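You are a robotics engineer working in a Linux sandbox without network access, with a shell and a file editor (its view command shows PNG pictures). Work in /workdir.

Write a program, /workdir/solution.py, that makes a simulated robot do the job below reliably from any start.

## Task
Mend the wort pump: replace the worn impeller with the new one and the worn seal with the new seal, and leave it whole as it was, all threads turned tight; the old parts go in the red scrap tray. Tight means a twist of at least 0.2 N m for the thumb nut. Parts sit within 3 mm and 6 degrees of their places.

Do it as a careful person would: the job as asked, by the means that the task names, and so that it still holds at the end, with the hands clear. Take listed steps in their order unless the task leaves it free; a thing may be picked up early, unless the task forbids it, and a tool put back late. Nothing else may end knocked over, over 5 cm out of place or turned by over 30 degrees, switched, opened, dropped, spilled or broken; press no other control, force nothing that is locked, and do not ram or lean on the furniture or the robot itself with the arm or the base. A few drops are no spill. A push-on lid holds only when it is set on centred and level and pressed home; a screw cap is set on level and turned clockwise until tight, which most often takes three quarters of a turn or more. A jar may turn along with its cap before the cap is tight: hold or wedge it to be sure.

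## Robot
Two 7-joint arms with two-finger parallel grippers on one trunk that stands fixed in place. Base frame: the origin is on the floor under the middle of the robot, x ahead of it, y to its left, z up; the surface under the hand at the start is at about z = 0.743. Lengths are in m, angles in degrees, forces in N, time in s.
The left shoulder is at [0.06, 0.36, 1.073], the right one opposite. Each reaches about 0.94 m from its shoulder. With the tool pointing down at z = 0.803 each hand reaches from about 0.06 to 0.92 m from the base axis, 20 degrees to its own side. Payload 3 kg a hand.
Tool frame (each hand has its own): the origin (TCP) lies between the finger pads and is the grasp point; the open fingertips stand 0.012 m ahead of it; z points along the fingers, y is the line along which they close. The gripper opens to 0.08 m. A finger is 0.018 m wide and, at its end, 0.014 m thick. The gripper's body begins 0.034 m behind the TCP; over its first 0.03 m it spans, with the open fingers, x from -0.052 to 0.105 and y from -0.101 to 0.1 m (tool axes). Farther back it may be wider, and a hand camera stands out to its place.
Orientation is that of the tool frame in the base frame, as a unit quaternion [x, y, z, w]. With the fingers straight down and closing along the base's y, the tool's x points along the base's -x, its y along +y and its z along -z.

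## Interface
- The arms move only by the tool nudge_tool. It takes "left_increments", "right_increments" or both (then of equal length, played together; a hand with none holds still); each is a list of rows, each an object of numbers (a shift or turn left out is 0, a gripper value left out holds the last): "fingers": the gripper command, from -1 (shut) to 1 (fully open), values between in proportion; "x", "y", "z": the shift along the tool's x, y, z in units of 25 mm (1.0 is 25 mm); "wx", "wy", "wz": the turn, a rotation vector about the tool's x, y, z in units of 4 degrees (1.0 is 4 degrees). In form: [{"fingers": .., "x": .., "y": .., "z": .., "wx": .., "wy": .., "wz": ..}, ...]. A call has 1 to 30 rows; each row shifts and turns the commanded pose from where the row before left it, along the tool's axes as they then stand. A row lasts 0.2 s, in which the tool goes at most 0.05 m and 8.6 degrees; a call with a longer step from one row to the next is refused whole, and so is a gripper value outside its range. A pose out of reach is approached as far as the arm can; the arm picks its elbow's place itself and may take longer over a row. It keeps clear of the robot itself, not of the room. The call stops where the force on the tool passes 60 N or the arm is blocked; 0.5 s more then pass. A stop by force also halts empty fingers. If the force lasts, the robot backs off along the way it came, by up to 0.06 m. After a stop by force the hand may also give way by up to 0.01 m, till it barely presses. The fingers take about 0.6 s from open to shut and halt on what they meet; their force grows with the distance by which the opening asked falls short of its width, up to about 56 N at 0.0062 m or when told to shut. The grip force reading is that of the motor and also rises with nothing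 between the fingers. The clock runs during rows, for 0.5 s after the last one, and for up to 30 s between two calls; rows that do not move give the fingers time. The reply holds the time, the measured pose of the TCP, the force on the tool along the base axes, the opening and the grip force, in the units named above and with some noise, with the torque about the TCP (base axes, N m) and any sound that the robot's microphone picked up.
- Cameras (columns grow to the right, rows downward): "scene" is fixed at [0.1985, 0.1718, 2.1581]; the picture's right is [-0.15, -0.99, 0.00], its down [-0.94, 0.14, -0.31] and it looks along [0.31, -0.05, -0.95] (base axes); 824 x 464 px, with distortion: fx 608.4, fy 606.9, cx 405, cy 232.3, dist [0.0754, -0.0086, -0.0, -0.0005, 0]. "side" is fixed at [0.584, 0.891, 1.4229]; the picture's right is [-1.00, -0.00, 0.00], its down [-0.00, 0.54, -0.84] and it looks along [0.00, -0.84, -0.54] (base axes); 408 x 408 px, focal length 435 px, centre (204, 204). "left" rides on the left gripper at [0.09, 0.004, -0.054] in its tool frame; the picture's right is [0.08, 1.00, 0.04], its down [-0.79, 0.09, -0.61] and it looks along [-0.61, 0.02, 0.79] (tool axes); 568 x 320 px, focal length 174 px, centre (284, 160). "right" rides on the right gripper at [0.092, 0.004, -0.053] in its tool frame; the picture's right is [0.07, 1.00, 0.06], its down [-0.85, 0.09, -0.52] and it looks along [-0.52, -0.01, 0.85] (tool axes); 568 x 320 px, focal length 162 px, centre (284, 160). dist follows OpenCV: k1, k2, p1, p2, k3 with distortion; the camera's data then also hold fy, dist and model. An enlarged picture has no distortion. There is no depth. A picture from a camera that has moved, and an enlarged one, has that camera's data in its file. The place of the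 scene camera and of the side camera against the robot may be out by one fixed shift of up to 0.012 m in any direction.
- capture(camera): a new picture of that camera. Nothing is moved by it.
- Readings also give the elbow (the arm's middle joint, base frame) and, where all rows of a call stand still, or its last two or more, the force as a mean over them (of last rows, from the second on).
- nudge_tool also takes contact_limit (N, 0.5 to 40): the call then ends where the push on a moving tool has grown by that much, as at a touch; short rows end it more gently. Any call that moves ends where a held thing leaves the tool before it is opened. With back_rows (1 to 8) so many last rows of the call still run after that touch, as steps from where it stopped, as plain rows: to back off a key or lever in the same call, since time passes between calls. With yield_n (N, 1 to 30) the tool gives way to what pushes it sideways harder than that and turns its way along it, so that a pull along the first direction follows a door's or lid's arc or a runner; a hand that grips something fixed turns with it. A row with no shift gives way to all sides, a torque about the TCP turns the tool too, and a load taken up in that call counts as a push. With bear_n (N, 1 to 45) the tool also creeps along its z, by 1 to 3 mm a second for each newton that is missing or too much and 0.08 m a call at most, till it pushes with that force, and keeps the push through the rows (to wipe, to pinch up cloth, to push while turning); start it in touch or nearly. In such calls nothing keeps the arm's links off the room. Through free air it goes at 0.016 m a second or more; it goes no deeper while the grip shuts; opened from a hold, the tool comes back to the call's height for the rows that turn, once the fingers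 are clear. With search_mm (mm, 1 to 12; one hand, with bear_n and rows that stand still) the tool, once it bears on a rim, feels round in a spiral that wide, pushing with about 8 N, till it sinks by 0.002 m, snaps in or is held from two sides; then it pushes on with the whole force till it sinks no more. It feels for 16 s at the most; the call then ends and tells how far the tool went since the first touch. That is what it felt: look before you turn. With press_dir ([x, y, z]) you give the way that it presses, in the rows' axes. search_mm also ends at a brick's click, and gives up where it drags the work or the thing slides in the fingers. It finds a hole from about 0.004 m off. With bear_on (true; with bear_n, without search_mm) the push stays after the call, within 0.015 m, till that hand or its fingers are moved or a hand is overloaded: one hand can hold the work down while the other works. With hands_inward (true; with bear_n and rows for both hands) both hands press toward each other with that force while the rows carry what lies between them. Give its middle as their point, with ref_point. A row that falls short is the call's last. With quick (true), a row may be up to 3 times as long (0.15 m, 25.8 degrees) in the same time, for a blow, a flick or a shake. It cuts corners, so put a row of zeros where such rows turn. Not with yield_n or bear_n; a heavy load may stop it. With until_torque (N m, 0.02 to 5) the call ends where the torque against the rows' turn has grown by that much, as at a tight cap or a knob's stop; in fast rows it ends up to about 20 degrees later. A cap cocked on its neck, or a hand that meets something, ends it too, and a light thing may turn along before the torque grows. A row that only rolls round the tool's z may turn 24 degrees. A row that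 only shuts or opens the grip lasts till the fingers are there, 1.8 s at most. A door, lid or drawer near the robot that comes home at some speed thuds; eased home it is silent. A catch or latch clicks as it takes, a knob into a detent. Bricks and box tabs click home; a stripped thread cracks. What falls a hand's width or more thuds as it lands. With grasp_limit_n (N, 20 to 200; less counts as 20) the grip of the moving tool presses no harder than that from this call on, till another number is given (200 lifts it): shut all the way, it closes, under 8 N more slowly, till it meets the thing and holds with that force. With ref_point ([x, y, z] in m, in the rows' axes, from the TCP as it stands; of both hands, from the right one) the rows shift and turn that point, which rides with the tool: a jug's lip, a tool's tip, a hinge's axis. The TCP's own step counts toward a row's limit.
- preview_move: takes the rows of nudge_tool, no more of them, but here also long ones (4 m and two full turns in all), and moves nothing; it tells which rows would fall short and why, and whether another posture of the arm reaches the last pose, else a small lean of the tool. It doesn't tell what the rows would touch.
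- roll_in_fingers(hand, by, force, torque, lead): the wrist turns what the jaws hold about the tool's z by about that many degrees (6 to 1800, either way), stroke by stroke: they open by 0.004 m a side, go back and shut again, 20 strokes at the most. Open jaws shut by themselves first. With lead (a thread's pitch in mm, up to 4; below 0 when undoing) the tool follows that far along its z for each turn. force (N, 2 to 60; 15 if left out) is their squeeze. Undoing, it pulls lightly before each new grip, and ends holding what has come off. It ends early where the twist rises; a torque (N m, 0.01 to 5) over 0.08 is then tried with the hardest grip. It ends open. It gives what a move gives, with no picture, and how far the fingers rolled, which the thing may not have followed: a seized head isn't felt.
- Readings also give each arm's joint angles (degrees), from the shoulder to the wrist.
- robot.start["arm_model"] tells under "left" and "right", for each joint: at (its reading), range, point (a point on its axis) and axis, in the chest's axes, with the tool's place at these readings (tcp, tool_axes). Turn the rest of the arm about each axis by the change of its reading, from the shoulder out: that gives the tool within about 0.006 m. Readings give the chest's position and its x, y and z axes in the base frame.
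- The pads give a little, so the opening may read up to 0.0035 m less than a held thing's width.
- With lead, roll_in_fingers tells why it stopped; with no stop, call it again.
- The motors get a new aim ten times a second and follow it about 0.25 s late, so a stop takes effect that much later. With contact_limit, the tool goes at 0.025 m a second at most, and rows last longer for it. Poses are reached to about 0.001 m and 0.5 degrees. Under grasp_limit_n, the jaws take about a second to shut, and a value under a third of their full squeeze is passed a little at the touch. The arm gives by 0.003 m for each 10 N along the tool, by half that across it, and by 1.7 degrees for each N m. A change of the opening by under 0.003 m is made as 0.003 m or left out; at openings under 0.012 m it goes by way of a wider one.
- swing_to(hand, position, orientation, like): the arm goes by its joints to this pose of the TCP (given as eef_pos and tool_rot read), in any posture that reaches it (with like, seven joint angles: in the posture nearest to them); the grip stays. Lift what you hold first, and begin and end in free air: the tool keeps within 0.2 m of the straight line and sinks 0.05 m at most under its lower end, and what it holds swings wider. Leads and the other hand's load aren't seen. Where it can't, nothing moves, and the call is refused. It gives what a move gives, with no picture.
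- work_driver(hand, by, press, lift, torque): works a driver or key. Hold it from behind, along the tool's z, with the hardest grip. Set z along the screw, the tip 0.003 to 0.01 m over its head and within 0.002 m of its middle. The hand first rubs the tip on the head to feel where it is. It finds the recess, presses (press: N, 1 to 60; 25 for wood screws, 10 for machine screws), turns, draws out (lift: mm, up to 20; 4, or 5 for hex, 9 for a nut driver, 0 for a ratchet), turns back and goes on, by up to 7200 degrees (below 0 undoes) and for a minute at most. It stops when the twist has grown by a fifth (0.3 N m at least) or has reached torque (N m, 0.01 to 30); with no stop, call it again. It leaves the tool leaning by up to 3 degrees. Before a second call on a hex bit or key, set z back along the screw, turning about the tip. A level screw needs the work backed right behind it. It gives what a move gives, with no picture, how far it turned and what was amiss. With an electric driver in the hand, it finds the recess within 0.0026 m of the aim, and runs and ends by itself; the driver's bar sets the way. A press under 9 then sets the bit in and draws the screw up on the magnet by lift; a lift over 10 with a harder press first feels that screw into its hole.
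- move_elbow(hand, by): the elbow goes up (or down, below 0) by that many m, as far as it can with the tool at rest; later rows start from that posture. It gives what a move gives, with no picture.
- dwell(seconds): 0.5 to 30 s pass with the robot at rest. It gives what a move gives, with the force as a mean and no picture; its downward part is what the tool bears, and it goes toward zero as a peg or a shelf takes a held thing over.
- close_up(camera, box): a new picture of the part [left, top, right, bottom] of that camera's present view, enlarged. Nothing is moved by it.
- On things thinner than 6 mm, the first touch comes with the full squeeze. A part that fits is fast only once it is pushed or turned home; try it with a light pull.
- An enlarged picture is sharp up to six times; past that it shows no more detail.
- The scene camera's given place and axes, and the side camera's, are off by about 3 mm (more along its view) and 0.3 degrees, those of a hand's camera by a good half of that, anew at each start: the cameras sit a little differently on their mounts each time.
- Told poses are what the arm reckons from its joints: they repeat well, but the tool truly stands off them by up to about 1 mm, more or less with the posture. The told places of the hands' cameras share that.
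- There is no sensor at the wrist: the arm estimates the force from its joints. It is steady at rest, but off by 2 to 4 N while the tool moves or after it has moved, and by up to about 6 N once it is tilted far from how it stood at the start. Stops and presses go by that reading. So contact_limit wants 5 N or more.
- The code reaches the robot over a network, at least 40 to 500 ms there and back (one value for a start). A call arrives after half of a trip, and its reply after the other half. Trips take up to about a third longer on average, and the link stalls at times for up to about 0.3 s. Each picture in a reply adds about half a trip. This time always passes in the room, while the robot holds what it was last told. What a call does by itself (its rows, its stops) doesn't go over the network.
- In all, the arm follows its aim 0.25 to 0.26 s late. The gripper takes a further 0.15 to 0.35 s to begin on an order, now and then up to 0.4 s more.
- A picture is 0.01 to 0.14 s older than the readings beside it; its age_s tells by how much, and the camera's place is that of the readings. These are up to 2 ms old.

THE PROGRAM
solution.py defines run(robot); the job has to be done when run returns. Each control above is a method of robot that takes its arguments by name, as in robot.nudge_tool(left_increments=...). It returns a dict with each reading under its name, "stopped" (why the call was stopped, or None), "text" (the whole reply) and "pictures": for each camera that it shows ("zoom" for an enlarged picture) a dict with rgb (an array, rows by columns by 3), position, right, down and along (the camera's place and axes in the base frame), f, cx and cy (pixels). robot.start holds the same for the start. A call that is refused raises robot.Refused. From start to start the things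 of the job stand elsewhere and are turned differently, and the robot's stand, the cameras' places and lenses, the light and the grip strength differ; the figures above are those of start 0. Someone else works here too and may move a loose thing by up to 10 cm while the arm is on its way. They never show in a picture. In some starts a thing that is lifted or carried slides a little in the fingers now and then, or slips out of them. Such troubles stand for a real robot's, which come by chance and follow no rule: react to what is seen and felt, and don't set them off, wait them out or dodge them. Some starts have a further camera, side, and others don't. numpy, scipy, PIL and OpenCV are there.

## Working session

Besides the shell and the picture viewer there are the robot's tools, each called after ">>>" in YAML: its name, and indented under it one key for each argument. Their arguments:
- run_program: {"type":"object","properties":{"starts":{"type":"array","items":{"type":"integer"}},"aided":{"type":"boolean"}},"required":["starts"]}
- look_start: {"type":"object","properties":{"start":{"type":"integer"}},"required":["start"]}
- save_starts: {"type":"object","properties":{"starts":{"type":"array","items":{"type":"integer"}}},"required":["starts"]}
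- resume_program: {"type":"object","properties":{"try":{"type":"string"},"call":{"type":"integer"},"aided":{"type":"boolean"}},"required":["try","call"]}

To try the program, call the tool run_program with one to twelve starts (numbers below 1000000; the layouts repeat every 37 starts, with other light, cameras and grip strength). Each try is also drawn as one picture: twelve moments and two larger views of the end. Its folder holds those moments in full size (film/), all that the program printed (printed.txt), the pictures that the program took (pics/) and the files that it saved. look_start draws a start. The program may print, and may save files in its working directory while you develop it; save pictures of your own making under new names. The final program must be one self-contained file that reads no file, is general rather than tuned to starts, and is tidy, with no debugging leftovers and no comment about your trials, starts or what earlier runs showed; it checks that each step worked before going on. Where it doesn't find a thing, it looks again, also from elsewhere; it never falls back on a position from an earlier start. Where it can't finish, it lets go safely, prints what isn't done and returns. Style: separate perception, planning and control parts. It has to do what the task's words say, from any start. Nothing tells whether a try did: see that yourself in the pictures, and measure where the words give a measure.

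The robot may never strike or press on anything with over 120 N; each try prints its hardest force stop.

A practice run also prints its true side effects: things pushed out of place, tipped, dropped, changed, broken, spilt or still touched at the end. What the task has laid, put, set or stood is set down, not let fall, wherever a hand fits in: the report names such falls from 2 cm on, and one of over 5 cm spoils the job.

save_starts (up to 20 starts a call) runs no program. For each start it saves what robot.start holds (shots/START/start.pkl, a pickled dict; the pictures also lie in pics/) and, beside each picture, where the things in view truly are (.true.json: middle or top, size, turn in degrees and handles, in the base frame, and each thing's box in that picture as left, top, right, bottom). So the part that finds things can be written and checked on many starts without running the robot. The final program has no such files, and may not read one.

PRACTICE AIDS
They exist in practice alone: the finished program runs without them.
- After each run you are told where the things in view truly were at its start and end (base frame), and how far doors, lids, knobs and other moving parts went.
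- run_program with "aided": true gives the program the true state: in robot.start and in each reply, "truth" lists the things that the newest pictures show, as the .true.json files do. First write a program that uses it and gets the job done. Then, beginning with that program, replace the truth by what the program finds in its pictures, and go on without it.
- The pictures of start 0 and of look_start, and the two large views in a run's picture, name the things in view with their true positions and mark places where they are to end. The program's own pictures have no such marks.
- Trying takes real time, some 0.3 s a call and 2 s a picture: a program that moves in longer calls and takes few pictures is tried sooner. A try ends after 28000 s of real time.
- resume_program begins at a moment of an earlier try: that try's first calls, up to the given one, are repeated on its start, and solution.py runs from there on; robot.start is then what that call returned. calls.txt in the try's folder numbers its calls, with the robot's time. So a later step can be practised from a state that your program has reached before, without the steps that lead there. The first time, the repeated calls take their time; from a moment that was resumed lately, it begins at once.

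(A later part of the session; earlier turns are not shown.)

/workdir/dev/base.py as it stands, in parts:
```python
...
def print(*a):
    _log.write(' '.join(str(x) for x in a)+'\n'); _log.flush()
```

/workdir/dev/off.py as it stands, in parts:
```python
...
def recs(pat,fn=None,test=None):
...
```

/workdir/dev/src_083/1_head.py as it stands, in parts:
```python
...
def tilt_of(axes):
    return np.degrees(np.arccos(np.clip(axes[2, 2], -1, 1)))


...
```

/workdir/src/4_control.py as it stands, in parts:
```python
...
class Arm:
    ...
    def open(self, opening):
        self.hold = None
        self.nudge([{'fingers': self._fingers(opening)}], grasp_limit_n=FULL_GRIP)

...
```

```bash
cd /workdir; cat src/2b_parts.py
```

```text
# ---- Outlines of the parts at scale 1, from the middle of their tops: the round edges and those that show the yaw.

def side_on(eye):
    """Whether the eye is too low to make out a part's top. From as near as the holding hand, less height will do."""
    return unit(eye)[2] < (0.4 if np.linalg.norm(eye) > 0.119 else -0.05)


def knob_edges(eye):
    """From the side, its ends are outlined by its faces, which are smaller than its rim."""
    edges = cylinder(0.0138, -0.002, -0.0137, eye, 1)
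    if abs(eye[2]) > np.hypot(*eye[:2]):
        return edges
    ends = [arc(0.0122, z, 1, bearing(eye) - 70 + 180 * shown, 140) for z, shown in ((0, eye[2] > 0), (-0.0152, eye[2] < -0.0152))]
    return np.vstack([edges[edges[:, 1, 2] != 0]] + ends)


def nut_edges(eye):
    shank = unhidden(cylinder(0.0075, -0.018, -0.0412, eye), eye, 0.0138, (-0.002, -0.0137))
    return [knob_edges(eye), shank[shank[:, 0, 2] < -0.018]], []


def cover_edges(eye):
    """From above it shows the inlet's bore, and from below the drum's mouth."""
    hole, z = STUD_CIRCLE * heading(0.0), -0.058 if eye[2] > -0.06 else -0.0665
    lug = np.vstack([arc(0.0032, z, middle=hole), arc(LUG_R, z, 0, -120, 240, hole)]
                    + [straight((0.031, y, z), (0.045, y, z)) for y in (-0.008, 0.008)])
    flank = 0.008 * unit(np.cross(heading(0.0), eye + 0.053 * UP))
    limbs = np.vstack([carried(lug, np.zeros(3), about_z(angle)) for angle in STUD_ANGLES]
                      + [straight(side + (0.032, 0, -0.053), side + (0.07, 0, -0.053)) for side in (flank, -flank)])
    inlet, limbs = (unhidden(edges, eye, 0.03, np.linspace(-0.0357, -0.066, 7))
                    for edges in (cylinder(INLET_R, 0, -0.0357, eye), limbs))
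    if side_on(eye):
        return [inlet[::2], cylinder(0.03, -0.0357, -0.0665, eye)[::2]] + [arc(0.0255, z, 1)] * (z < -0.06), [limbs[::3]]
    body, limbs = (unhidden(edges, eye, INLET_R, np.linspace(0, -0.035, 8)) for edges in (arc(0.0302, -0.0357), limbs))
    return [arc(BORE_R, 0, 1), body[::2]], [limbs]


def impeller_edges(eye):
    """From above it shows its hub and vanes, from the side its disc and shank, and from below its foot."""
    toward, disc = bearing(eye), cylinder(0.0226, -0.0105, -0.0125, eye)
    shank = unhidden(cylinder(0.0158, -0.0126, -0.0428, eye), eye, 0.0226, (-0.0105, -0.0125))
    shank = shank[shank[:, 0, 2] < -0.013]
    if unit(eye)[2] < -0.4:
        disc = unhidden(disc, eye, 0.0158, np.linspace(-0.013, -0.0428, 8))
        return [arc(0.0033, -0.0425, 1), arc(0.0158, -0.0428, 0, toward - 80, 160)[::2], disc[::2], shank[::2]], []
    if side_on(eye):
        return [arc(0.0226, z, 0, toward - 80, 160)[::3] for z in (-0.0095, -0.0125)] + [shank], []
    spine = np.array([(0.0065, 0, 0), (0.0115, 0.0006, 0), (0.0165, 0.0036, 0), (0.0202, 0.0092, 0)]) @ about_z(23)
    vane = np.vstack([straight(a + 0.0011 * out, b + 0.0011 * out, -out) for a, b in zip(spine, spine[1:])
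                      for out in heading(bearing(b - a) + np.array([-90, 90]))])
    return ([arc(0.0032, 0.003, 1), arc(0.0065, 0.003, -1), disc[::2], shank[::2]],
            [carried(vane, np.zeros(3), about_z(angle)) for angle in range(0, 360, 60)])


def seal_edges(eye):
    return [cylinder(0.030, -0.0007, -0.0043, eye, 1), arc(0.0252, -0.0007, -1, bearing(eye) - 85, 170),
            arc(0.0252, -0.0043, -1, bearing(eye) + 95, 170)], []


def finger_edges(opening):
    """Where the black pads meet the light fingers, in the tool frame."""
    seams = [((0.0111, 0.008, -0.004), (0.0106, 0.0081, 0.009)), ((0.0079, 0.0067, -0.0071), (-0.0061, 0.0067, -0.0071))]
    return np.vstack([straight(*[(x, 0.0003 + sign * (opening / 2 + y), z) for x, y, z in seam], (0, sign, 0), 0.0007)
                      for seam in seams for sign in (-1, 1)])


EDGES = {NUT: nut_edges, COVER: cover_edges, IMPELLER: impeller_edges, SEAL: seal_edges}

Sighting = namedtuple('Sighting', 'top axes support')


def scaled(outline, scale):
    return lambda eye: outline(eye / scale) * np.array([[scale], [1], [1]])


def outline_of(part, round_only=False):
    """In the pump, the impeller's shank is out of sight."""
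    def outline(eye):
        round_edges, others = EDGES[part.kind](eye)
        edges = np.vstack(round_edges + ([] if round_only else others))
        return edges[edges[:, 0, 2] > -0.013] if part.kind is IMPELLER and part.fitted else edges
    return scaled(outline, part.scale)


def yaws_of(part, axes):
    """The turns about its own axis that are worth trying. A fallen cover has one of the lugs beside its outlet on top."""
    if part.kind is COVER:
        return range(0, 360, 2) if axes[2, 2] > 0 else (-65, -58, -51, 51, 58, 65)
    return range(0, 60, 4) if part.kind is IMPELLER else (0,)


def tone_of(part, place):
    """The new seal is blue. The worn one is brown: warmer than the pump's steel, and duller than the wood and the tray."""
    if part.kind is SEAL and part.worn:
        return NOT_BROWN if np.linalg.norm(place - part.seat.top) < 0.08 else REDDER
    return NOT_BLUE if part.kind is SEAL else RED


def box_of_shifts(reaches, step):
    ticks = [step * np.arange(-round(reach / step), round(reach / step) + 1) for reach in reaches]
    return np.stack(np.meshgrid(*ticks), axis=-1).reshape(-1, 3)


def distinct_best(scores, points, count, spacing):
    """The indices of the highest scores whose points lie apart."""
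    chosen = []
    for index in np.argsort(scores)[::-1]:
        if np.all(np.linalg.norm(points[chosen] - points[index], axis=1) >= spacing):
            chosen.append(index)
        if len(chosen) == count:
            break
    return chosen


def find_part(view, part, stances, shifts, spread, basis=np.eye(3), any_yaw=True):
    """Sightings of the part from among these stances (top, axes), each tried at these shifts; the best first.

    Worn vanes still tell the yaw, but are not in shape enough for the fine fit.
    """
    rough, whole, fine = (outline_of(part, round_only) for round_only in (any_yaw, False, part.worn))
    guesses = []
    for top, axes in stances:
        scores = contrast(view, rough, tone_of(part, top), top, axes, shifts)
        guesses += [(scores[i], top + shifts[i], axes) for i in distinct_best(scores, shifts, 2, 0.005)]
    sightings = []
    keys = np.array([[*top, *0.03 * axes[:, 2]] for _, top, axes in guesses])
    for _, top, axes in (guesses[i] for i in distinct_best([guess[0] for guess in guesses], keys, 4, 0.005)):
        tone = tone_of(part, top)
        if any_yaw:
            nudges = box_of_shifts((0.001, 0.001, 0), 0.001)
            axes = max((axes @ about_z(yaw) for yaw in yaws_of(part, axes)),
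                       key=lambda turned: contrast(view, whole, tone, top, turned, nudges).max())
        sightings.append(Sighting(*fit_frame([view], fine, tone, top, axes, spread, 0.002, basis)))
    return sorted(sightings, key=lambda sighting: -sighting.support)


def find_resting(view, part, tilt, place, reach):
    """Sightings of the part at rest with this tilt on the level surface through this place, within reach of it."""
    tile = min(reach, max(0.03, view.depth(place) / 20))
    middles = place + part.rise(tilt) * UP + box_of_shifts((reach - tile / 2, reach - tile / 2, 0), 2 * tile)
    middles = [middle for middle in middles if view.shows(middle + box_of_shifts((tile, tile, 0), tile)).any()]
    turn, play, lift = {0: (360, 0, 0), 180: (360, 2, 0.001), LYING: (10, 2, 0)}.get(tilt, (6, 3, 0))
    slants = [about_z(way) @ about(heading(90.0), -tilt) for way in range(0, 360, turn)]
    stances = [(middle + at(axes[:, 2], 0) * part.height / 2, axes) for middle, axes in product(middles, slants)]
    return find_part(view, part, stances, box_of_shifts((tile, tile, 0), 0.0015), (0.003, 0.003, lift, play, play, 3))


def find_drawn(view, part):
    """Sightings of a part that was drawn some way out of its seat and stuck there."""
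    stances = [(part.seat.top + rise * UP, np.eye(3)) for rise in np.arange(0.008, 0.05, 0.003)]
    sightings = find_part(view, part, stances, box_of_shifts((0.002, 0.002, 0), 0.001), (0.001, 0.001, 0.003, 2, 2, 3))
    return [sighting for sighting in sightings if sighting.top[2] > part.seat.top[2] + 0.005]


def find_ring(view, part, top, floors):
    """Sightings of a seal near this point. If it lies level about as high as one of the floors, it is taken to be on that.

    In its seat, the new seal is partly hidden by the impeller, so what does show counts for more.
    """
    slants = [np.eye(3)] + [about(way, tilt) for way in heading(np.arange(0, 360, 30)) for tilt in (12, 24)]
    sightings = find_part(view, part, [(top, axes) for axes in slants], box_of_shifts((0.024, 0.024, 0.009), 0.003),
                          (0.004, 0.004, 0.004, 10, 10, 0), any_yaw=False)
    for index, (top, axes, support) in enumerate(sightings):
        z = min(floors + part.height, key=lambda z: abs(z - top[2]))
        if abs(z - top[2]) < 0.005 and axes[2, 2] > 0.997:
            sightings[index] = Sighting(view.at_height(top, z), np.eye(3), support)
        elif not part.worn and np.linalg.norm(top - part.seat.top) < 0.004:
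            sightings[index] = Sighting(top, axes, 1.25 * support)
    return sightings


def find_held(view, part, top, axes):
    """Sightings of a part between the fingers, where it may have slid or swung a little from this place."""
    pos, tool, _ = view.hand
    swings = [about(tool[:, 1], angle) for angle in range(-30, 31, 6)]
    spread = (0.003, 0.003, 0.003, 8, 8, 0) if part.kind is SEAL else (0.003, 0.0003, 0.003, 0, 5 * (part.kind is not COVER), 2)
    return find_part(view, part, [(pos + swing @ (top - pos), swing @ axes) for swing in swings],
                     box_of_shifts((0.009, 0, 0.009), 0.001) @ tool.T, spread, tool, any_yaw=False)


def camera_error(view):
    """How far a hand's camera truly sits from its told place, in tool axes, judged by the open fingers; or None."""
    pos, axes, opening = view.hand
    view.hand = None
    shifts = box_of_shifts((0.007,) * 3, 0.001)
    shift = shifts[contrast(view, lambda eye: finger_edges(opening), GREY, pos, axes, shifts).argmax()]
    seen, _, support = fit_frame([view], lambda eye: finger_edges(opening), GREY, pos + shift, axes,
                                 (0.005, 0.005, 0.005, 0, 0, 0), 0.0015)
    return (pos - seen) @ axes if support > 0.75 else None


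# ---- The pump, the tray and the table.

def pump_from(knobs):
    """The pump whose studs lie nearest to these three knobs, the knobs in the studs' order, and the misfit."""
    studs = (STUD_CIRCLE * heading(STUD_ANGLES)) @ [1, 1j, 0]
    fits = []
    for order in permutations(knobs):
        places = np.array(order) @ [1, 1j, 0]
        turn, middle = np.polyfit(studs, places, 1)
        foot = np.array([middle.real, middle.imag, np.mean(order, axis=0)[2] - NUT_SEATED_Z * abs(turn)])
        fits.append((Pump(foot, abs(turn), np.angle(turn, deg=True)), order, np.abs(middle + turn * studs - places).max()))
    return min(fits, key=lambda fit: fit[2])


def head_outline(pump):
    """The knobs and the inlet of the closed pump, from the top of the inlet."""
    def outline(eye):
        knobs = STUD_CIRCLE * heading(STUD_ANGLES) + (NUT_SEATED_Z - COVER_Z) * UP
        return np.vstack([arc(BORE_R, 0, 1)] + [carried(knob_edges(eye - knob), knob, np.eye(3)) for knob in knobs])
    return scaled(outline, pump.scale)


def pump_candidates(view):
    """Pumps that three dark knobs round a dark bore suggest, the likeliest first."""
    step = 0.002
    grid = level_grid(at(WORK_MIDDLE, ROUGH_TABLE_Z + NUT_SEATED_Z - 0.007), WORK_REACH, step)
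    slope = np.array(np.gradient(sample(view.tones @ RED, view.pixels(grid)))) * view.shows(grid)
    slope /= np.hypot(*slope) + 0.04

    def roundness(radius):
        return sum(np.roll(way[0] * slope[0] + way[1] * slope[1], -np.round(radius / step * way[:2]).astype(int), (0, 1))
                   for way in heading(np.arange(0, 360, 15))) / 24

    knob, bore, places = roundness(NUT.radius), roundness(BORE_R).ravel(), grid.reshape(-1, 3)
    scales, outlets = (values.ravel() for values in np.meshgrid(np.arange(0.86, 1.15, 0.02), np.arange(-180, 180, 1.5)))
    studs = STUD_CIRCLE * scales[:, None, None] * heading(outlets[:, None] + STUD_ANGLES)
    found = []
    for index in distinct_best(bore, places, 60, 0.01):
        inlet = view.at_height(places[index], ROUGH_TABLE_Z + COVER_Z)
        scores = sample(knob, (inlet + studs - grid[0, 0])[..., 1::-1] / step)
        scores = scores.sum(axis=1) + scores.min(axis=1) + bore[index]
        best = scores.argmax()
        found.append((scores[best], Pump(inlet - COVER_Z * scales[best] * UP, scales[best], outlets[best])))
    return [pump for _, pump in sorted(found, key=lambda entry: -entry[0])[:3]]


def measure_pump(views, pump, reach, depth):
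    """The pump and the tops of its nuts, from a guess that may be off by reach, and by depth in height; or None."""
    def fit(outline, guess, reach):
        shifts = box_of_shifts((reach, reach, min(reach, depth)), 0.002)
        scores = sum(contrast(view, outline, RED, guess, np.eye(3), shifts) for view in views)
        spread = (0.003, 0.003, depth, 0, 0, 0)
        return Sighting(*fit_frame(views, outline, RED, guess + shifts[scores.argmax()], np.eye(3), spread, 0.002))

    knobs = pump.studs(NUT_SEATED_Z)
    for step_reach in (reach, 0.004):
        seen = [fit(scaled(knob_edges, pump.scale), knob, step_reach) for knob in knobs]
        pump, knobs, misfit = pump_from([sighting.top for sighting in seen])
    inlet = fit(outline_of(Part('cover', COVER, pump.scale), True), pump.axis(COVER_Z), 0.002)
    if misfit > 0.0015 or np.mean([sighting.support for sighting in seen + [inlet]]) < 0.45:
        return None
    return Pump(at(pump.foot, inlet.top[2] - COVER_Z * pump.scale), pump.scale, pump.outlet), list(knobs)


def fixed_camera_error(view, rough, pump):
    """How far the camera that saw the rough pump in this view sits from its told place."""
    seen, _, _ = fit_frame([view], head_outline(pump), RED, rough.axis(COVER_Z), about_z(pump.outlet),
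                           (0.005, 0.005, 0.005, 0, 0, 1), 0.003)
    return pump.axis(COVER_Z) - seen


def table_round(pump):
    return level_grid(pump.foot - [0.1, 0, 0], (0.18, 0.45), 0.01)


def hues(view, pump):
    """The picture's two colour differences, red to green and green to blue, less those of the table round the pump."""
    tones = cv2.GaussianBlur(view.tones, (0, 0), 0.7)
    hue, table = tones[..., :2] - tones[..., 1:], table_round(pump)
    return hue - np.median(sample(hue, view.pixels(table))[view.shows(table)], axis=0)


def find_changes(before, view, z, step=0.004):
    """Places at this height where a fixed camera's picture has changed over about a part's width, the most changed first."""
    grid = level_grid(at(WORK_MIDDLE, z), WORK_REACH, step)
    change = cv2.GaussianBlur(np.log((view.rgb + 40) / (before.rgb + 40)), (0, 0), 1.2)
    change = np.linalg.norm((change - np.median(change, axis=(0, 1))) @ ANY_TONE, axis=-1).astype(np.float32)
    share = ndimage.gaussian_filter(1.0 * (sample(change, view.pixels(grid)) * view.shows(grid) > 0.12), 0.01 / step)
    peaks = (share > 0.25) & (share == ndimage.maximum_filter(share, 7))
    return grid[peaks][distinct_best(share[peaks], grid[peaks], 20, 0.025)]


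def red_columns(view, pump, grid):
    """For points on the table: how red the picture is both there and at the height of the tray's rim, and if it shows them."""
    redness, shown = hues(view, pump)[..., 0], view.shows(grid) & view.shows(grid + TRAY_H * UP)
    return shown * np.minimum(*(sample(redness, view.pixels(grid + z * UP)) for z in (0.003, TRAY_H))), shown


def find_tray(view, pump, step=0.003):
    """The red tray, or None."""
    grid = level_grid(at(WORK_MIDDLE, pump.foot[2]), WORK_REACH, step)
    redness, _ = red_columns(view, pump, grid)
    level = ndimage.minimum_filter(redness, 12).max()
    blobs, count = ndimage.label(ndimage.binary_opening(redness > max(0.55 * level, 0.15), np.ones((3, 3))))
    if not count:
        return None
    red = blobs == np.bincount(blobs[blobs > 0]).argmax()
    middle, sides, yaw = cv2.minAreaRect(grid[red][:, :2].astype(np.float32))
    if not (0.08 < min(sides) and max(sides) < 0.25 and red.sum() * step ** 2 > 0.8 * sides[0] * sides[1]):
        return None
    return Tray(at(middle, pump.foot[2] + TRAY_FLOOR), yaw + 90 * (sides[1] > sides[0]), max(sides), min(sides))


def find_tray_again(view, pump, tray, step=0.003):
    """The tray near its known place, or None. It may be partly hidden."""
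    grid, patch = level_grid(at(tray.middle, pump.foot[2]), 0.24, step), level_grid(np.zeros(3), 0.15, step)
    redness, shown = red_columns(view, pump, grid)
    votes, fits = (np.clip((redness - np.median(redness[shown])) / 0.15 - 0.8, -0.5, 1) * shown).astype(np.float32), []
    for yaw in tray.yaw + np.arange(-90, 90, 3):
        beyond = (np.abs(patch @ about_z(yaw))[..., :2] - [tray.length / 2, tray.width / 2]).max(axis=-1)
        shape = np.where(beyond < 0, 1, -1 * (beyond < 0.02)) / (beyond < 0).sum()
        scores = cv2.filter2D(votes, -1, shape, borderType=cv2.BORDER_CONSTANT)
        scores -= 0.3 * apart(grid, tray.middle) + 0.001 * abs(yaw - tray.yaw)
        fits.append((scores.max(), yaw, grid.reshape(-1, 3)[scores.argmax()]))
    score, yaw, middle = max(fits, key=lambda fit: fit[0])
    return tray._replace(middle=middle + TRAY_FLOOR * UP, yaw=yaw) if score > 0.35 else None


def map_table(views, pump, known):
    """Places well inside the table's edges, and posts (x, y, top, radius) for whatever stands on it besides the known.

    Space is empty where any camera sees the table's wood through it.
    """
    step, heights = 0.015, np.arange(0, 0.3, 0.015)
    grid = level_grid(at(WORK_MIDDLE, pump.foot[2]), WORK_REACH, step)
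    space = grid[:, :, None] + heights[:, None] * UP
    empty = np.zeros(space.shape[:3], bool)
    for view in views:
        hue = hues(view, pump)
        wood = (np.abs(hue[..., 0]) < 0.11) & (hue.sum(axis=-1) > -0.15) & (view.tones[..., 0] > np.log(50))
        empty |= view.shows(space) & (sample(ndimage.uniform_filter(wood.astype(np.float32), 4), view.pixels(space)) > 0.9)
    patches, _ = ndimage.label(ndimage.binary_opening(empty[:, :, 0]))
    bare = patches == np.bincount(patches[patches > 0]).argmax()
    table = cv2.fillConvexPoly(np.zeros(bare.shape, np.uint8), cv2.convexHull(np.argwhere(bare.T).astype(np.int32)), 1)
    inside = ndimage.distance_transform_edt(np.pad(table, 1))[1:-1, 1:-1] * step
    tops = np.where(empty.any(axis=2), heights[empty.argmax(axis=2)], heights[-1])
    tops = np.minimum(tops, 0.07 + 3 * step * ndimage.distance_transform_edt(tops > 0))
    standing = ndimage.binary_opening((tops > 0) & (inside > 0.02), np.ones((2, 2)))
    hidden = np.zeros(bare.shape, bool)
    for *top, radius in known:
        shade = np.linspace(top, views[0].at_height(np.array(top), pump.foot[2]), 5)
        hidden |= apart(grid[:, :, None], shade).min(axis=2) < radius + 0.025
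    standing &= ~hidden
    posts = np.column_stack([grid[standing] + tops[standing, None] * UP, np.full(standing.sum(), 0.6 * step)])
    return grid[bare & (inside > 0.11)], posts
```

```bash
cd /workdir; cat src/2a_view.py; cat dev/off.py; cat dev/pic.py; sed -n 305,340p runs/094_start104/calls.txt | cut -c1-160
```

```text
# ======================================================================================================
# Perception
# ======================================================================================================

# Weights on log red, green and blue: in these tones the wanted things stand out dark.
GREY, RED, REDDER, NOT_BLUE, NOT_BROWN = np.array([(0.35, 0.45, 0.2), (0.7, 0.3, 0), (1.3, -0.3, 0), (1, 0, -1), (-1.6, 0, 1.8)])
# Brightness and, stressed, the two colour differences: for edges that may show in any of them.
ANY_TONE = np.array([GREY, [1.5, -1.5, 0], [0.6, 0.6, -1.2]]).T


class View:
    """A picture with its camera's geometry. hand is the TCP, tool axes and opening of the hand that took it."""

    def __init__(self, picture, error=0.0, hand=None):
        self.rgb = np.asarray(picture['rgb'], np.float32)
        self.place = np.asarray(picture['position']) + error
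        self.axes = np.array([picture['right'], picture['down'], picture['along']])
        self.focal = np.array([picture['f'], picture.get('fy', picture['f'])])
        self.centre = np.array([picture['cx'], picture['cy']]) - 0.5
        self.dist = np.array(picture.get('dist', np.zeros(5)), float)
        self.hand = hand

    def depth(self, points):
        return (points - self.place) @ self.axes[2]

    def pixel_size(self, point):
        return max(self.depth(point), 0.02) / self.focal[0]

    def pixels(self, points):
        local = (points - self.place) @ self.axes.T
        flat = local[..., :2] / np.maximum(local[..., 2:], 1e-3)
        if self.dist.any():
            k1, k2, p1, p2, k3 = self.dist
            r2 = np.minimum((flat * flat).sum(axis=-1, keepdims=True), 1.5)
            flat = flat * (1 + k1 * r2 + k2 * r2 ** 2 + k3 * r2 ** 3 + 2 * flat @ [[p2], [p1]]) + r2 * [p2, p1]
        return flat * self.focal + self.centre

    def at_height(self, point, z):
        """Where the line of sight through the point has this height."""
        return self.place + (point - self.place) * (z - self.place[2]) / (point[2] - self.place[2])

    @cached_property
    def tones(self):
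        """Log colours: their differences do not depend on the light."""
        return np.log(cv2.GaussianBlur(self.rgb, (0, 0), 0.9) + 12)

    @cached_property
    def slopes(self):
        smooth, level = (cv2.GaussianBlur(self.rgb, (0, 0), blur) for blur in (0.9, 4))
        return [np.gradient(smooth, axis=axis) / (level + 20) for axis in (1, 0)]

    @cached_property
    def clear(self):
        """1 where the picture is not covered by the hand's own fingers or palm."""
        mask = np.ones(self.rgb.shape[:2], np.float32)
        if self.hand:
            pos, axes, opening = self.hand
            blocks = [[(x, y, -0.034) for x in (-0.2, 0.022) for y in (-0.11, 0.11)]]
            for outline in (((0, 0.012), (0.015, 0.012), (0, -0.007), (0.016, -0.007)),
                            ((0.002, -0.007), (0.016, -0.007), (0.012, -0.034), (0.033, -0.034))):
                blocks += [[(x, sign * (opening / 2 + y), z) for x in (-0.01, 0.01) for y, z in outline]
                           for sign in (-1, 1)]
            for block in blocks:
                corners = self.pixels(pos + np.array(block) @ axes.T)
                cv2.fillConvexPoly(mask, cv2.convexHull(np.round(corners).astype(np.int32)), 0)
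        return cv2.erode(mask, np.ones((5, 5), np.uint8), borderValue=0)

    def shows(self, points):
        return sample(self.clear, self.pixels(points)) > 0.5


def sample(image, pixels):
    """The image's values at these pixel coordinates."""
    grid = np.atleast_2d(pixels).astype(np.float32)
    values = cv2.remap(image, grid.reshape(-1, *grid.shape[-2:]), None, cv2.INTER_LINEAR, borderMode=cv2.BORDER_REPLICATE)
    return values.reshape(pixels.shape[:-1] + image.shape[2:])


def level_grid(middle, reach, step):
    """Points on a level square, or with two reaches an oblong, round the middle."""
    x, y = (np.arange(-half, half + step / 2, step) for half in np.broadcast_to(reach, 2))
    return middle + np.stack(np.broadcast_arrays(x[:, None], y, 0.0), axis=-1)


# ---- Edges. Each has a point, a direction along the edge and one toward its lighter side (zero if not known).

def arc(radius, z, lighter=0, start=0, span=360, middle=0.0):
    """A level arc; lighter is 1 if the outside is the lighter, -1 if the inside is."""
    count = int(max(np.radians(span) * radius / 0.0015, span / 15, 1))
    angles = start + span * (np.arange(count) + 0.5) / count
    return np.stack([middle + radius * heading(angles) + z * UP, heading(angles + 90), lighter * heading(angles)], axis=1)


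def straight(a, b, lighter=(0, 0, 0), step=0.0015):
    a, b = np.array(a, float), np.array(b, float)
    count = int(max(np.linalg.norm(b - a) / step, 1))
    points = a + (b - a) * ((np.arange(count) + 0.5) / count)[:, None]
    return np.stack(np.broadcast_arrays(points, unit(b - a), np.array(lighter, float)), axis=1)


def cylinder(radius, top, bottom, eye, lighter=0):
    """The outline of an upright cylinder as seen from the eye."""
    toward, half = bearing(eye), np.degrees(np.arccos(min(radius / np.hypot(*eye[:2]), 0.99)))
    near, far = (toward - half, 2 * half), (toward + half, 360 - 2 * half)
    sides = [straight(radius * out + top * UP, radius * out + bottom * UP, lighter * out)
             for out in heading(toward + np.array([-half, half]))]
    return np.vstack([arc(radius, top, lighter, *(far if eye[2] > top else near)),
                      arc(radius, bottom, lighter, *(near if eye[2] > bottom else far))] + sides)


def unhidden(edges, eye, radius, heights):
    """The edges that are not behind level discs of this radius at these heights."""
    for z in heights:
        share = (z - edges[:, 0, 2]) / (eye[2] - edges[:, 0, 2])
        crossing = edges[:, 0] + share[:, None] * (eye - edges[:, 0])
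        edges = edges[(share < 1e-6) | (share > 1) | (apart(crossing, (0, 0)) > radius + 0.001)]
    return edges


def carried(edges, pos, axes):
    """Edges given in a frame, in the base frame."""
    return edges @ axes.T + np.array([pos, np.zeros(3), np.zeros(3)])


def contrast(view, outline, tone, pos, axes, shifts):
    """How well an outline, roughly placed, shows at each of these shifts; 1 at best."""
    edges = carried(outline((view.place - pos) @ axes), pos, axes)
    edges = edges[::max(len(edges) // max(40, 20000 // len(shifts)), 1)]
    across = unit(np.cross(edges[:, 1], edges[:, 0] - view.place)) * max(0.0011, view.pixel_size(pos))
    side = np.sign((across * edges[:, 2]).sum(axis=1))
    one, other = (view.pixels(edges[:, 0] + sign * across + shifts[:, None]) for sign in (1, -1))
    step = sample(view.tones, one) - sample(view.tones, other)
    step = np.where(side, side * (step @ tone), np.linalg.norm(step @ ANY_TONE, axis=-1) - 0.1)
    return (np.tanh(step / 0.2) * sample(view.clear, one)).mean(axis=1)


def match_edges(view, edges, tone, reach):
    """The best edge in the picture within reach (pixels) of each: its pixel, normal, weight and distance."""
    pixel = view.pixels(edges[:, 0])
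    along, lighter = (view.pixels(edges[:, 0] + 1e-4 * edges[:, i]) - pixel for i in (1, 2))
    normal = unit(along[:, ::-1] * [1, -1] + 1e-12)
    side = np.sign((lighter * normal).sum(axis=1))[:, None]
    offsets = np.arange(-reach - 0.5, reach + 0.6, 0.25)
    probes = pixel[:, None] + offsets[:, None] * normal[:, None]
    slope = sum(sample(view.slopes[i], probes) * normal[:, i, None, None] for i in (0, 1))
    strength = np.where(side, side * (slope @ tone), np.linalg.norm(slope @ ANY_TONE, axis=-1))
    peaks = (strength[:, 1:-1] >= strength[:, 2:]) & (strength[:, 1:-1] > strength[:, :-2])
    merit = peaks * strength[:, 1:-1] * (1 - 0.5 * (offsets[1:-1] / reach) ** 2)
    distance = offsets[1:-1][merit.argmax(axis=1)]
    weight = np.clip((merit.max(axis=1) - 0.008) / 0.025, 0, 1) * view.shows(edges[:, 0])
    return pixel + distance[:, None] * normal, normal, weight, np.abs(distance)


def fit_frame(views, outline, tone, pos, axes, spread, reach, basis=np.eye(3)):
    """Move a frame so that its edges lie on those in the pictures.

    outline(eye) gives the edges seen from that place, both in the frame. spread is how far the frame may be off:
    three shifts and three turns, along the basis. Returns the frame and the share of its edges that was found.
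    """
    spread = np.concatenate([spread[:3], np.radians(spread[3:])])
    change = np.zeros(6)

    def frame(change):
        shift, turn = (change * spread).reshape(2, 3) @ basis.T
        return pos + shift, Rotation.from_rotvec(turn).as_matrix() @ axes

    def matches(reach):
        here, turned = frame(change)
        for view in views:
            edges = outline((view.place - here) @ turned)
            reach_px = max(reach / view.pixel_size(here), 2)
            yield (view, edges[:, 0], reach_px) + match_edges(view, carried(edges, here, turned), tone, reach_px)

    def misfit(change, found):
        here, turned = frame(change)
        errors = [0.3 * change]
        for view, points, reach_px, pixel, normal, weight, _ in found:
            off = ((view.pixels(here + points @ turned.T) - pixel) * normal).sum(axis=1) / (0.3 * reach_px)
            errors.append(np.sign(off) * np.sqrt(weight * np.log1p(off * off)))
        return np.concatenate(errors)

    for step_reach in np.geomspace(reach, 0.0006, 5):
        change = least_squares(misfit, change, args=(list(matches(step_reach)),), method='lm', xtol=1e-4).x
    here, turned = frame(change)
    found = seen = 0
    for view, points, _, _, _, weight, distance in matches(0.002):
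        found += (weight * (distance < max(0.0005 / view.pixel_size(here), 1.3))).sum()
        seen += max(view.shows(here + points @ turned.T).sum(), 0.7 * len(points))
    return here, turned, found / seen


import glob,pickle,sys,os,time,json
import numpy as np, cv2
np.set_printoptions(suppress=True,precision=4,linewidth=200)
exec(''.join(open(f).read() for f in sorted(glob.glob('/workdir/src/*.py'))))
def load(f):
    d=pickle.load(open(f,'rb')); v=View.__new__(View); v.__dict__.update(d['view']); v.rgb=cv2.imdecode(v.rgb,1).astype(np.float32); d['view']=v; d['file']=f
    return v,d
def files(tag,runs='*'): return sorted(glob.glob(f'/workdir/runs/{runs}/v[0-9][0-9][0-9]_{tag}.pkl'))
def true_top(t): return np.array([*t['centre'][:2], t['foot_top_z'][1]])
def true_pump(T):
    nuts=np.array([t['centre'] for t in T['thumb nut']]); cv=T['pump cover'][0]
    table=T['new impeller'][0]['foot_top_z'][0]; k=(cv['foot_top_z'][1]-table)/COVER_Z
    if len(nuts)==3: foot=at((nuts-STUD_CIRCLE*k*heading(cv['yaw']+STUD_ANGLES).mean(0)).mean(0),table)
    else: foot=at(cv['centre']-0.006*k*heading(cv['yaw']),table)
    return Pump(foot,k,cv['yaw'])
def run_pump(f): return true_pump(pickle.load(open(sorted(glob.glob(os.path.dirname(f)+'/v*_scene.pkl'))[0],'rb'))['truth'])
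def name(f): return f.split('/')[-2].replace('_start','s')+'/'+f.split('/')[-1][1:4]
def sheet(ims,cols,w,labels=None,out='/workdir/view/a.png'):
    o=[]
    for i,im in enumerate(ims):
        im=np.clip(im,0,255).astype(np.uint8)
        if im.ndim==2: im=np.dstack([im]*3)
        im=cv2.resize(im[:,:,::-1],(w,int(im.shape[0]*w/im.shape[1])),interpolation=cv2.INTER_AREA if w<im.shape[1] else cv2.INTER_CUBIC)
        if labels: cv2.putText(im,str(labels[i]),(3,12),0,0.4,(0,255,255),1)
        o.append(im)
    rows=[]
    for i in range(0,len(o),cols):
        r=o[i:i+cols]; h=max(x.shape[0] for x in r)
        rows.append(np.hstack([np.pad(x,((0,h-x.shape[0]),(0,0),(0,0))) for x in r]+[np.zeros((h,w,3),np.uint8)]*(cols-len(r))))
    cv2.imwrite(out,np.vstack(rows))
def ortho(v,c,half,step):
    g=np.arange(-half,half+step/2,step); P=c+np.stack(np.meshgrid(g,g,[0.],indexing='ij'),-1)[:,:,0]
    u=v.pixels(P).astype(np.float32); return cv2.remap(v.rgb,u[...,0],u[...,1],cv2.INTER_LINEAR)
def dots(im,v,P,col=(0,255,0)):
    for u in v.pixels(np.reshape(P,(-1,3))): 
        if 0<=u[0]<im.shape[1]-.5 and 0<=u[1]<im.shape[0]-.5: cv2.circle(im,(int(round(u[0])),int(round(u[1]))),1,col,-1)
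    return im
def crop(v,P,size=400,gamma=0.7):
    u=v.pixels(P); m=(u.min(0)+u.max(0))/2; h=min(np.ptp(u,axis=0).max()*0.62,300); s=size/(2*h)
    im=cv2.warpAffine(255*(v.rgb/255)**gamma,np.array([[s,0,size/2-s*m[0]],[0,s,size/2-s*m[1]]]),(size,size),flags=cv2.INTER_CUBIC)
    for q,ok in zip((u-m)*s+size/2,v.shows(P)): cv2.circle(im,(int(round(q[0])),int(round(q[1]))),1,(0,255,0) if ok else (255,0,0),-1)
    return im
import functools
@functools.lru_cache(None)
def picmap(run):
    cs=[int(l.split()[0]) for l in open(run+'/calls.txt') if 'capture' in l or 'close_up' in l]
    fs=sorted([f for f in glob.glob(run+'/pics/*.png') if '/000_' not in f.split('pics')[1]],key=lambda f:int(os.path.basename(f).split('_')[0]))
    return dict(zip(cs[::-1],fs[::-1]))
def unplain(x,run):
    if isinstance(x,tuple) and len(x)==2 and isinstance(x[0],str) and x[0].startswith('@'):
        c=globals()[x[0][1:]]
        if c is View:
            v=View.__new__(View); v.__dict__.update(x[1]); n=v.call
            fs=[f'{run}/pics/000_{v.cam}.png'] if n==0 else [picmap(run)[n]]
            v.file=fs[0]; v.rgb=cv2.imread(fs[0])[:,:,::-1].astype(np.float32); return v
        if issubclass(c,tuple):
            return min((NUT,COVER,IMPELLER,SEAL),key=lambda k:abs(k.radius-x[1][0])) if c is Kind else c(*[unplain(v,run) for v in x[1]])
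        o=c.__new__(c); o.__dict__.update(unplain(x[1],run))
        if c is Part: o.__dict__.update(zip(Kind._fields,o.scale*np.array(o.kind)))
        return o
    if isinstance(x,dict): return {k:unplain(v,run) for k,v in x.items()}
    if isinstance(x,(list,tuple)): return type(x)(unplain(v,run) for v in x)
    return x
def recs(pat,fn=None,test=None):
    for run in sorted(glob.glob(f'/workdir/runs/{pat}')):
        if not os.path.exists(run+'/rec.pkl'): continue
        with open(run+'/rec.pkl','rb') as h:
            while True:
                try: r=pickle.load(h)
                except EOFError: break
                r['run']=run; r['name']=next((a[1]['name'] for a in r['args'] if isinstance(a,tuple) and isinstance(a[0],str) and a[0]=='@Part'),None); r['id']=run.split('/')[-1].replace('_start','s')+'/%d'%r['call']
                if (fn is None or r['fn'] in fn) and (test is None or test(r)):
                    try: r['args']=unplain(r['args'],run); r['out']=unplain(r['out'],run)
                    except (KeyError,TypeError): continue
                    yield r
def tname(part): return 'thumb nut' if part.kind == NUT else 'pump cover' if part.kind == COVER else part.name
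def tmid(t):
    c=np.array(t.get('centre',t.get('top')))
    return c-0.0063*heading(t['yaw']) if t['name']=='pump cover' and t['tilt']<10 else c
def serr(r,part,s):
    m=s.top-part.height/2*s.axes[:,2]; ts=r['truth'].get(tname(part))
    if not ts: return np.zeros(3)*np.nan,None
    t=min(ts,key=lambda t:np.linalg.norm(tmid(t)-m)); return ((m-tmid(t))*1000).round(1),t
def show(v,part,s,size=300):
    return crop(v,carried(outline_of(part)((v.place-s.top)@s.axes),s.top,s.axes)[:,0],size)
def state(run,call=None):
    fs=sorted(glob.glob(f'/workdir/runs/{run}/state_*.pkl'),key=lambda f:int(f.split('_')[-1][:-4])); f=fs[-1] if call is None else f'/workdir/runs/{run}/state_{call}.pkl'
    class Un(pickle.Unpickler):
        def persistent_load(self,i): return None if i=='link' else globals()[i[2:]] if i[0]=='g' else np.zeros(eval(i[2:]),np.float32)
    o=Repair.__new__(Repair); o.__dict__.update(Un(open(f,'rb')).load())
    for p in o.parts.values(): p.__dict__.update(zip(Kind._fields,p.scale*np.array(p.kind)))
    return o
# pic.py WIDTH COLS RUN:CALL[:l,t,r,b] ...
exec(open('/workdir/dev/off.py').read())
ims=[];labs=[]
for a in sys.argv[3:]:
    run,call,*box=a.split(':'); m=picmap('/workdir/runs/'+run); c=min(m,key=lambda c:abs(c-int(call))); im=cv2.imread(m[c])[:,:,::-1]
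    if box: l,t,r,b=map(int,box[0].split(',')); im=im[t:b,l:r]
    ims.append(255*(im/255)**0.8); labs.append(f'{run}:{c}')
sheet(ims,int(sys.argv[2]),int(sys.argv[1]),labs)
305 571.0 s nudge_tool
306 572.4 s nudge_tool
307 573.2 s nudge_tool
308 575.5 s swing_to
309 576.5 s nudge_tool
310 576.6 s capture
311 576.9 s close_up
312 579.0 s close_up
313 580.5 s close_up
314 582.0 s close_up
315 586.8 s swing_to
316 588.3 s nudge_tool
317 588.4 s close_up
318 595.4 s swing_to
319 597.5 s nudge_tool
320 597.6 s close_up
321 601.8 s nudge_tool
322 601.9 s close_up
323 606.1 s nudge_tool
324 606.2 s close_up
325 608.4 s nudge_tool
326 611.0 s swing_to
327 612.0 s nudge_tool
328 612.1 s capture
329 612.4 s close_up
330 614.7 s close_up
331 616.3 s close_up
332 617.8 s close_up
333 622.7 s swing_to
334 623.7 s nudge_tool
335 623.8 s close_up
336 630.5 s nudge_tool
337 636.7 s nudge_tool
338 636.8 s close_up
339 639.0 s nudge_tool
340 642.1 s swing_to
```

```bash
cd /workdir; python3 dev/pic.py 560 3 094_start104:310 094_start104:311 094_start104:312 094_start104:313 094_start104:314 094_start104:317 094_start104:335 094_start104:338 094_start104:349; python3 - <<'E'
exec(open('/workdir/dev/off.py').read())
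for r in recs('094_start104',test=lambda r:305<r['call']<350):
    o=r['out']
    if r['fn'] in('find_resting',):
        v,part,tilt,place,reach=r['args'][:5] if len(r['args'])>=5 else (r['args']+[None]*5)[:5]
        print(r['id'],r['fn'],tilt,None if place is None else place.round(3),reach,[(s.top.round(3).tolist(),round(tilt_of(s.axes)),round(s.support,2)) for s in o[:2]])
    else: print(r['id'],r['fn'],str(o)[:300])
print(r['truth'].get('worn impeller'))
E
```

```text
094s104/310 find_changes [[0.452  0.614  0.7706]
 [0.684  0.342  0.7706]
 [0.76   0.362  0.7706]
 [0.704  0.43   0.7706]
 [0.5    0.422  0.7706]
 [0.5    0.258  0.7706]
 [0.62   0.086  0.7706]]
094s104/311 find_resting 0 [0.573 0.223 0.746] 0.08 [([0.617, 0.278, 0.786], 0, np.float64(0.26)), ([0.618, 0.27, 0.786], 0, np.float64(0.2))]
094s104/311 find_resting 77.5 [0.573 0.223 0.746] 0.08 [([0.61, 0.272, 0.769], 89, np.float64(0.33)), ([0.536, 0.261, 0.769], 79, np.float64(0.29))]
094s104/311 find_resting 180 [0.573 0.223 0.746] 0.08 [([0.518, 0.244, 0.746], 176, np.float64(0.2)), ([0.622, 0.269, 0.745], 175, np.float64(0.13))]
094s104/312 find_resting 0 [0.62  0.086 0.746] 0.04 [([0.619, 0.086, 0.786], 0, np.float64(0.48)), ([0.622, 0.095, 0.786], 0, np.float64(0.32))]
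094s104/312 find_resting 77.5 [0.62  0.086 0.746] 0.04 [([0.595, 0.069, 0.769], 79, np.float64(0.51)), ([0.597, 0.065, 0.769], 76, np.float64(0.48))]
094s104/312 find_resting 180 [0.62  0.086 0.746] 0.04 [([0.619, 0.089, 0.745], 175, np.float64(0.48)), ([0.62, 0.078, 0.746], 177, np.float64(0.29))]
094s104/313 find_resting 0 [0.76  0.362 0.746] 0.04 [([0.718, 0.36, 0.786], 0, np.float64(0.25)), ([0.718, 0.377, 0.786], 0, np.float64(0.24))]
094s104/313 find_resting 77.5 [0.76  0.362 0.746] 0.04 [([0.739, 0.381, 0.769], 78, np.float64(0.47)), ([0.739, 0.381, 0.769], 79, np.float64(0.46))]
094s104/313 find_resting 180 [0.76  0.362 0.746] 0.04 [([0.72, 0.364, 0.745], 177, np.float64(0.3)), ([0.719, 0.388, 0.745], 177, np.float64(0.25))]
094s104/314 find_resting 0 [0.704 0.43  0.746] 0.04 [([0.715, 0.391, 0.786], 0, np.float64(0.23)), ([0.695, 0.395, 0.786], 0, np.float64(0.21))]
094s104/314 find_resting 77.5 [0.704 0.43  0.746] 0.04 [([0.691, 0.406, 0.769], 76, np.float64(0.45)), ([0.7, 0.409, 0.769], 79, np.float64(0.42))]
094s104/314 find_resting 180 [0.704 0.43  0.746] 0.04 [([0.717, 0.394, 0.745], 174, np.float64(0.27)), ([0.692, 0.394, 0.746], 179, np.float64(0.24))]
094s104/317 find_resting 0 [0.573 0.223 0.746] 0.08 [([0.66, 0.311, 0.786], 0, np.float64(0.4)), ([0.507, 0.264, 0.786], 0, np.float64(0.32))]
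094s104/317 find_resting 77.5 [0.573 0.223 0.746] 0.08 [([0.678, 0.301, 0.769], 74, np.float64(0.81)), ([0.677, 0.298, 0.769], 70, np.float64(0.74))]
094s104/320 find_resting 0 [0.678 0.343 0.851] 0.025 [([0.675, 0.333, 0.892], 0, np.float64(0.37)), ([0.672, 0.34, 0.892], 0, np.float64(0.3))]
094s104/320 find_resting 77.5 [0.678 0.343 0.851] 0.025 [([0.671, 0.362, 0.875], 75, np.float64(0.47)), ([0.698, 0.34, 0.875], 73, np.float64(0.45))]
094s104/320 find_resting 180 [0.678 0.343 0.851] 0.025 [([0.672, 0.348, 0.854], 178, np.float64(0.3)), ([0.663, 0.34, 0.852], 178, np.float64(0.29))]
094s104/322 find_resting 0 [0.678 0.343 0.851] 0.025 [([0.681, 0.346, 0.892], 0, np.float64(0.23)), ([0.675, 0.34, 0.892], 0, np.float64(0.21))]
094s104/322 find_resting 77.5 [0.678 0.343 0.851] 0.025 [([0.68, 0.361, 0.875], 81, np.float64(0.43)), ([0.663, 0.319, 0.875], 75, np.float64(0.42))]
094s104/322 find_resting 180 [0.678 0.343 0.851] 0.025 [([0.667, 0.348, 0.853], 175, np.float64(0.35)), ([0.684, 0.347, 0.852], 176, np.float64(0.33))]
094s104/324 find_resting 0 [0.678 0.343 0.851] 0.025 [([0.676, 0.348, 0.892], 0, np.float64(0.39)), ([0.685, 0.341, 0.892], 0, np.float64(0.33))]
094s104/324 find_resting 77.5 [0.678 0.343 0.851] 0.025 [([0.675, 0.361, 0.875], 80, np.float64(0.45)), ([0.673, 0.36, 0.875], 79, np.float64(0.37))]
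094s104/324 find_resting 180 [0.678 0.343 0.851] 0.025 [([0.683, 0.34, 0.854], 176, np.float64(0.42)), ([0.68, 0.352, 0.853], 173, np.float64(0.33))]
094s104/328 find_changes [[0.452  0.614  0.7706]
 [0.684  0.342  0.7706]
 [0.76   0.362  0.7706]
 [0.704  0.43   0.7706]
 [0.5    0.422  0.7706]
 [0.5    0.258  0.7706]
 [0.62   0.086  0.7706]]
094s104/329 find_resting 0 [0.662 0.312 0.746] 0.08 [([0.707, 0.367, 0.786], 0, np.float64(0.39)), ([0.693, 0.364, 0.786], 0, np.float64(0.37))]
094s104/329 find_resting 77.5 [0.662 0.312 0.746] 0.08 [([0.717, 0.349, 0.769], 75, np.float64(0.53)), ([0.718, 0.349, 0.769], 75, np.float64(0.51))]
094s104/329 find_resting 180 [0.662 0.312 0.746] 0.08 [([0.715, 0.368, 0.745], 178, np.float64(0.56)), ([0.713, 0.364, 0.745], 178, np.float64(0.52))]
094s104/330 find_resting 0 [0.76  0.362 0.746] 0.04 [([0.718, 0.36, 0.786], 0, np.float64(0.25)), ([0.72, 0.375, 0.786], 0, np.float64(0.22))]
094s104/330 find_resting 77.5 [0.76  0.362 0.746] 0.04 [([0.733, 0.388, 0.769], 76, np.float64(0.51)), ([0.725, 0.392, 0.769], 78, np.float64(0.47))]
094s104/330 find_resting 180 [0.76  0.362 0.746] 0.04 [([0.719, 0.363, 0.745], 178, np.float64(0.29)), ([0.719, 0.386, 0.745], 174, np.float64(0.22))]
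094s104/331 find_resting 0 [0.704 0.43  0.746] 0.04 [([0.714, 0.39, 0.786], 0, np.float64(0.27)), ([0.701, 0.394, 0.786], 0, np.float64(0.25))]
094s104/331 find_resting 77.5 [0.704 0.43  0.746] 0.04 [([0.693, 0.402, 0.769], 76, np.float64(0.5)), ([0.684, 0.404, 0.769], 76, np.float64(0.44))]
094s104/331 find_resting 180 [0.704 0.43  0.746] 0.04 [([0.69, 0.392, 0.746], 177, np.float64(0.26)), ([0.711, 0.387, 0.747], 174, np.float64(0.25))]
094s104/332 find_resting 0 [0.62  0.086 0.746] 0.04 [([0.62, 0.086, 0.786], 0, np.float64(0.47)), ([0.624, 0.094, 0.786], 0, np.float64(0.35))]
094s104/332 find_resting 77.5 [0.62  0.086 0.746] 0.04 [([0.597, 0.064, 0.769], 74, np.float64(0.49)), ([0.599, 0.061, 0.769], 77, np.float64(0.46))]
094s104/332 find_resting 180 [0.62  0.086 0.746] 0.04 [([0.62, 0.089, 0.745], 176, np.float64(0.48)), ([0.615, 0.079, 0.746], 172, np.float64(0.36))]
094s104/335 find_resting 0 [0.662 0.312 0.746] 0.08 [([0.708, 0.399, 0.786], 0, np.float64(0.56)), ([0.648, 0.361, 0.786], 0, np.float64(0.44))]
094s104/335 find_resting 77.5 [0.662 0.312 0.746] 0.08 [([0.746, 0.395, 0.769], 78, np.float64(0.62)), ([0.745, 0.392, 0.769], 79, np.float64(0.6))]
094s104/335 find_resting 180 [0.662 0.312 0.746] 0.08 [([0.727, 0.398, 0.749], 171, np.float64(0.57)), ([0.717, 0.397, 0.745], 173, np.float64(0.56))]
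094s104/338 find_resting 0 [0.76  0.362 0.746] 0.04 [([0.764, 0.348, 0.786], 0, np.float64(0.44)), ([0.765, 0.357, 0.786], 0, np.float64(0.41))]
094s104/338 find_resting 77.5 [0.76  0.362 0.746] 0.04 [([0.77, 0.366, 0.769], 76, np.float64(0.98)), ([0.77, 0.366, 0.769], 76, np.float64(0.98))]
094s104/342 find_changes [[0.452  0.61   0.7706]
 [0.684  0.342  0.7706]
 [0.76   0.362  0.7706]
 [0.704  0.43   0.7706]
 [0.5    0.422  0.7706]
 [0.5    0.258  0.7706]
 [0.62   0.082  0.7706]]
094s104/343 find_resting 0 [0.768 0.347 0.746] 0.08 [([0.709, 0.369, 0.786], 0, np.float64(0.38)), ([0.711, 0.375, 0.786], 0, np.float64(0.38))]
094s104/343 find_resting 77.5 [0.768 0.347 0.746] 0.08 [([0.716, 0.349, 0.769], 76, np.float64(0.5)), ([0.723, 0.398, 0.769], 79, np.float64(0.49))]
094s104/343 find_resting 180 [0.768 0.347 0.746] 0.08 [([0.716, 0.368, 0.745], 178, np.float64(0.53)), ([0.713, 0.366, 0.746], 176, np.float64(0.5))]
094s104/344 find_resting 0 [0.76  0.362 0.746] 0.04 [([0.719, 0.362, 0.786], 0, np.float64(0.26)), ([0.72, 0.375, 0.786], 0, np.float64(0.24))]
094s104/344 find_resting 77.5 [0.76  0.362 0.746] 0.04 [([0.737, 0.375, 0.769], 84, np.float64(0.45)), ([0.725, 0.392, 0.769], 77, np.float64(0.44))]
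094s104/344 find_resting 180 [0.76  0.362 0.746] 0.04 [([0.719, 0.363, 0.746], 178, np.float64(0.29)), ([0.723, 0.385, 0.746], 177, np.float64(0.21))]
094s104/345 find_resting 0 [0.704 0.43  0.746] 0.04 [([0.695, 0.395, 0.786], 0, np.float64(0.25)), ([0.713, 0.39, 0.786], 0, np.float64(0.19))]
094s104/345 find_resting 77.5 [0.704 0.43  0.746] 0.04 [([0.684, 0.404, 0.769], 76, np.float64(0.42)), ([0.691, 0.406, 0.769], 75, np.float64(0.41))]
094s104/345 find_resting 180 [0.704 0.43  0.746] 0.04 [([0.692, 0.394, 0.745], 180, np.float64(0.25)), ([0.716, 0.39, 0.746], 177, np.float64(0.23))]
094s104/346 find_resting 0 [0.62  0.082 0.746] 0.04 [([0.62, 0.086, 0.786], 0, np.float64(0.51)), ([0.622, 0.094, 0.786], 0, np.float64(0.29))]
094s104/346 find_resting 77.5 [0.62  0.082 0.746] 0.04 [([0.596, 0.066, 0.769], 76, np.float64(0.49)), ([0.597, 0.064, 0.769], 77, np.float64(0.45))]
094s104/346 find_resting 180 [0.62  0.082 0.746] 0.04 [([0.623, 0.085, 0.745], 176, np.float64(0.51)), ([0.622, 0.078, 0.745], 178, np.float64(0.32))]
094s104/349 find_resting 0 [0.768 0.347 0.746] 0.08 [([0.764, 0.348, 0.786], 0, np.float64(0.5)), ([0.721, 0.353, 0.786], 0, np.float64(0.41))]
094s104/349 find_resting 77.5 [0.768 0.347 0.746] 0.08 [([0.708, 0.311, 0.769], 76, np.float64(0.75)), ([0.71, 0.298, 0.769], 76, np.float64(0.68))]
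[{'name': 'worn impeller', 'centre': [0.715, 0.186, 0.767], 'size': [0.042, 0.042, 0.04], 'yaw': -27.0, 'tilt': 89, 'foot_top_z': [0.737, 0.797]}]
```

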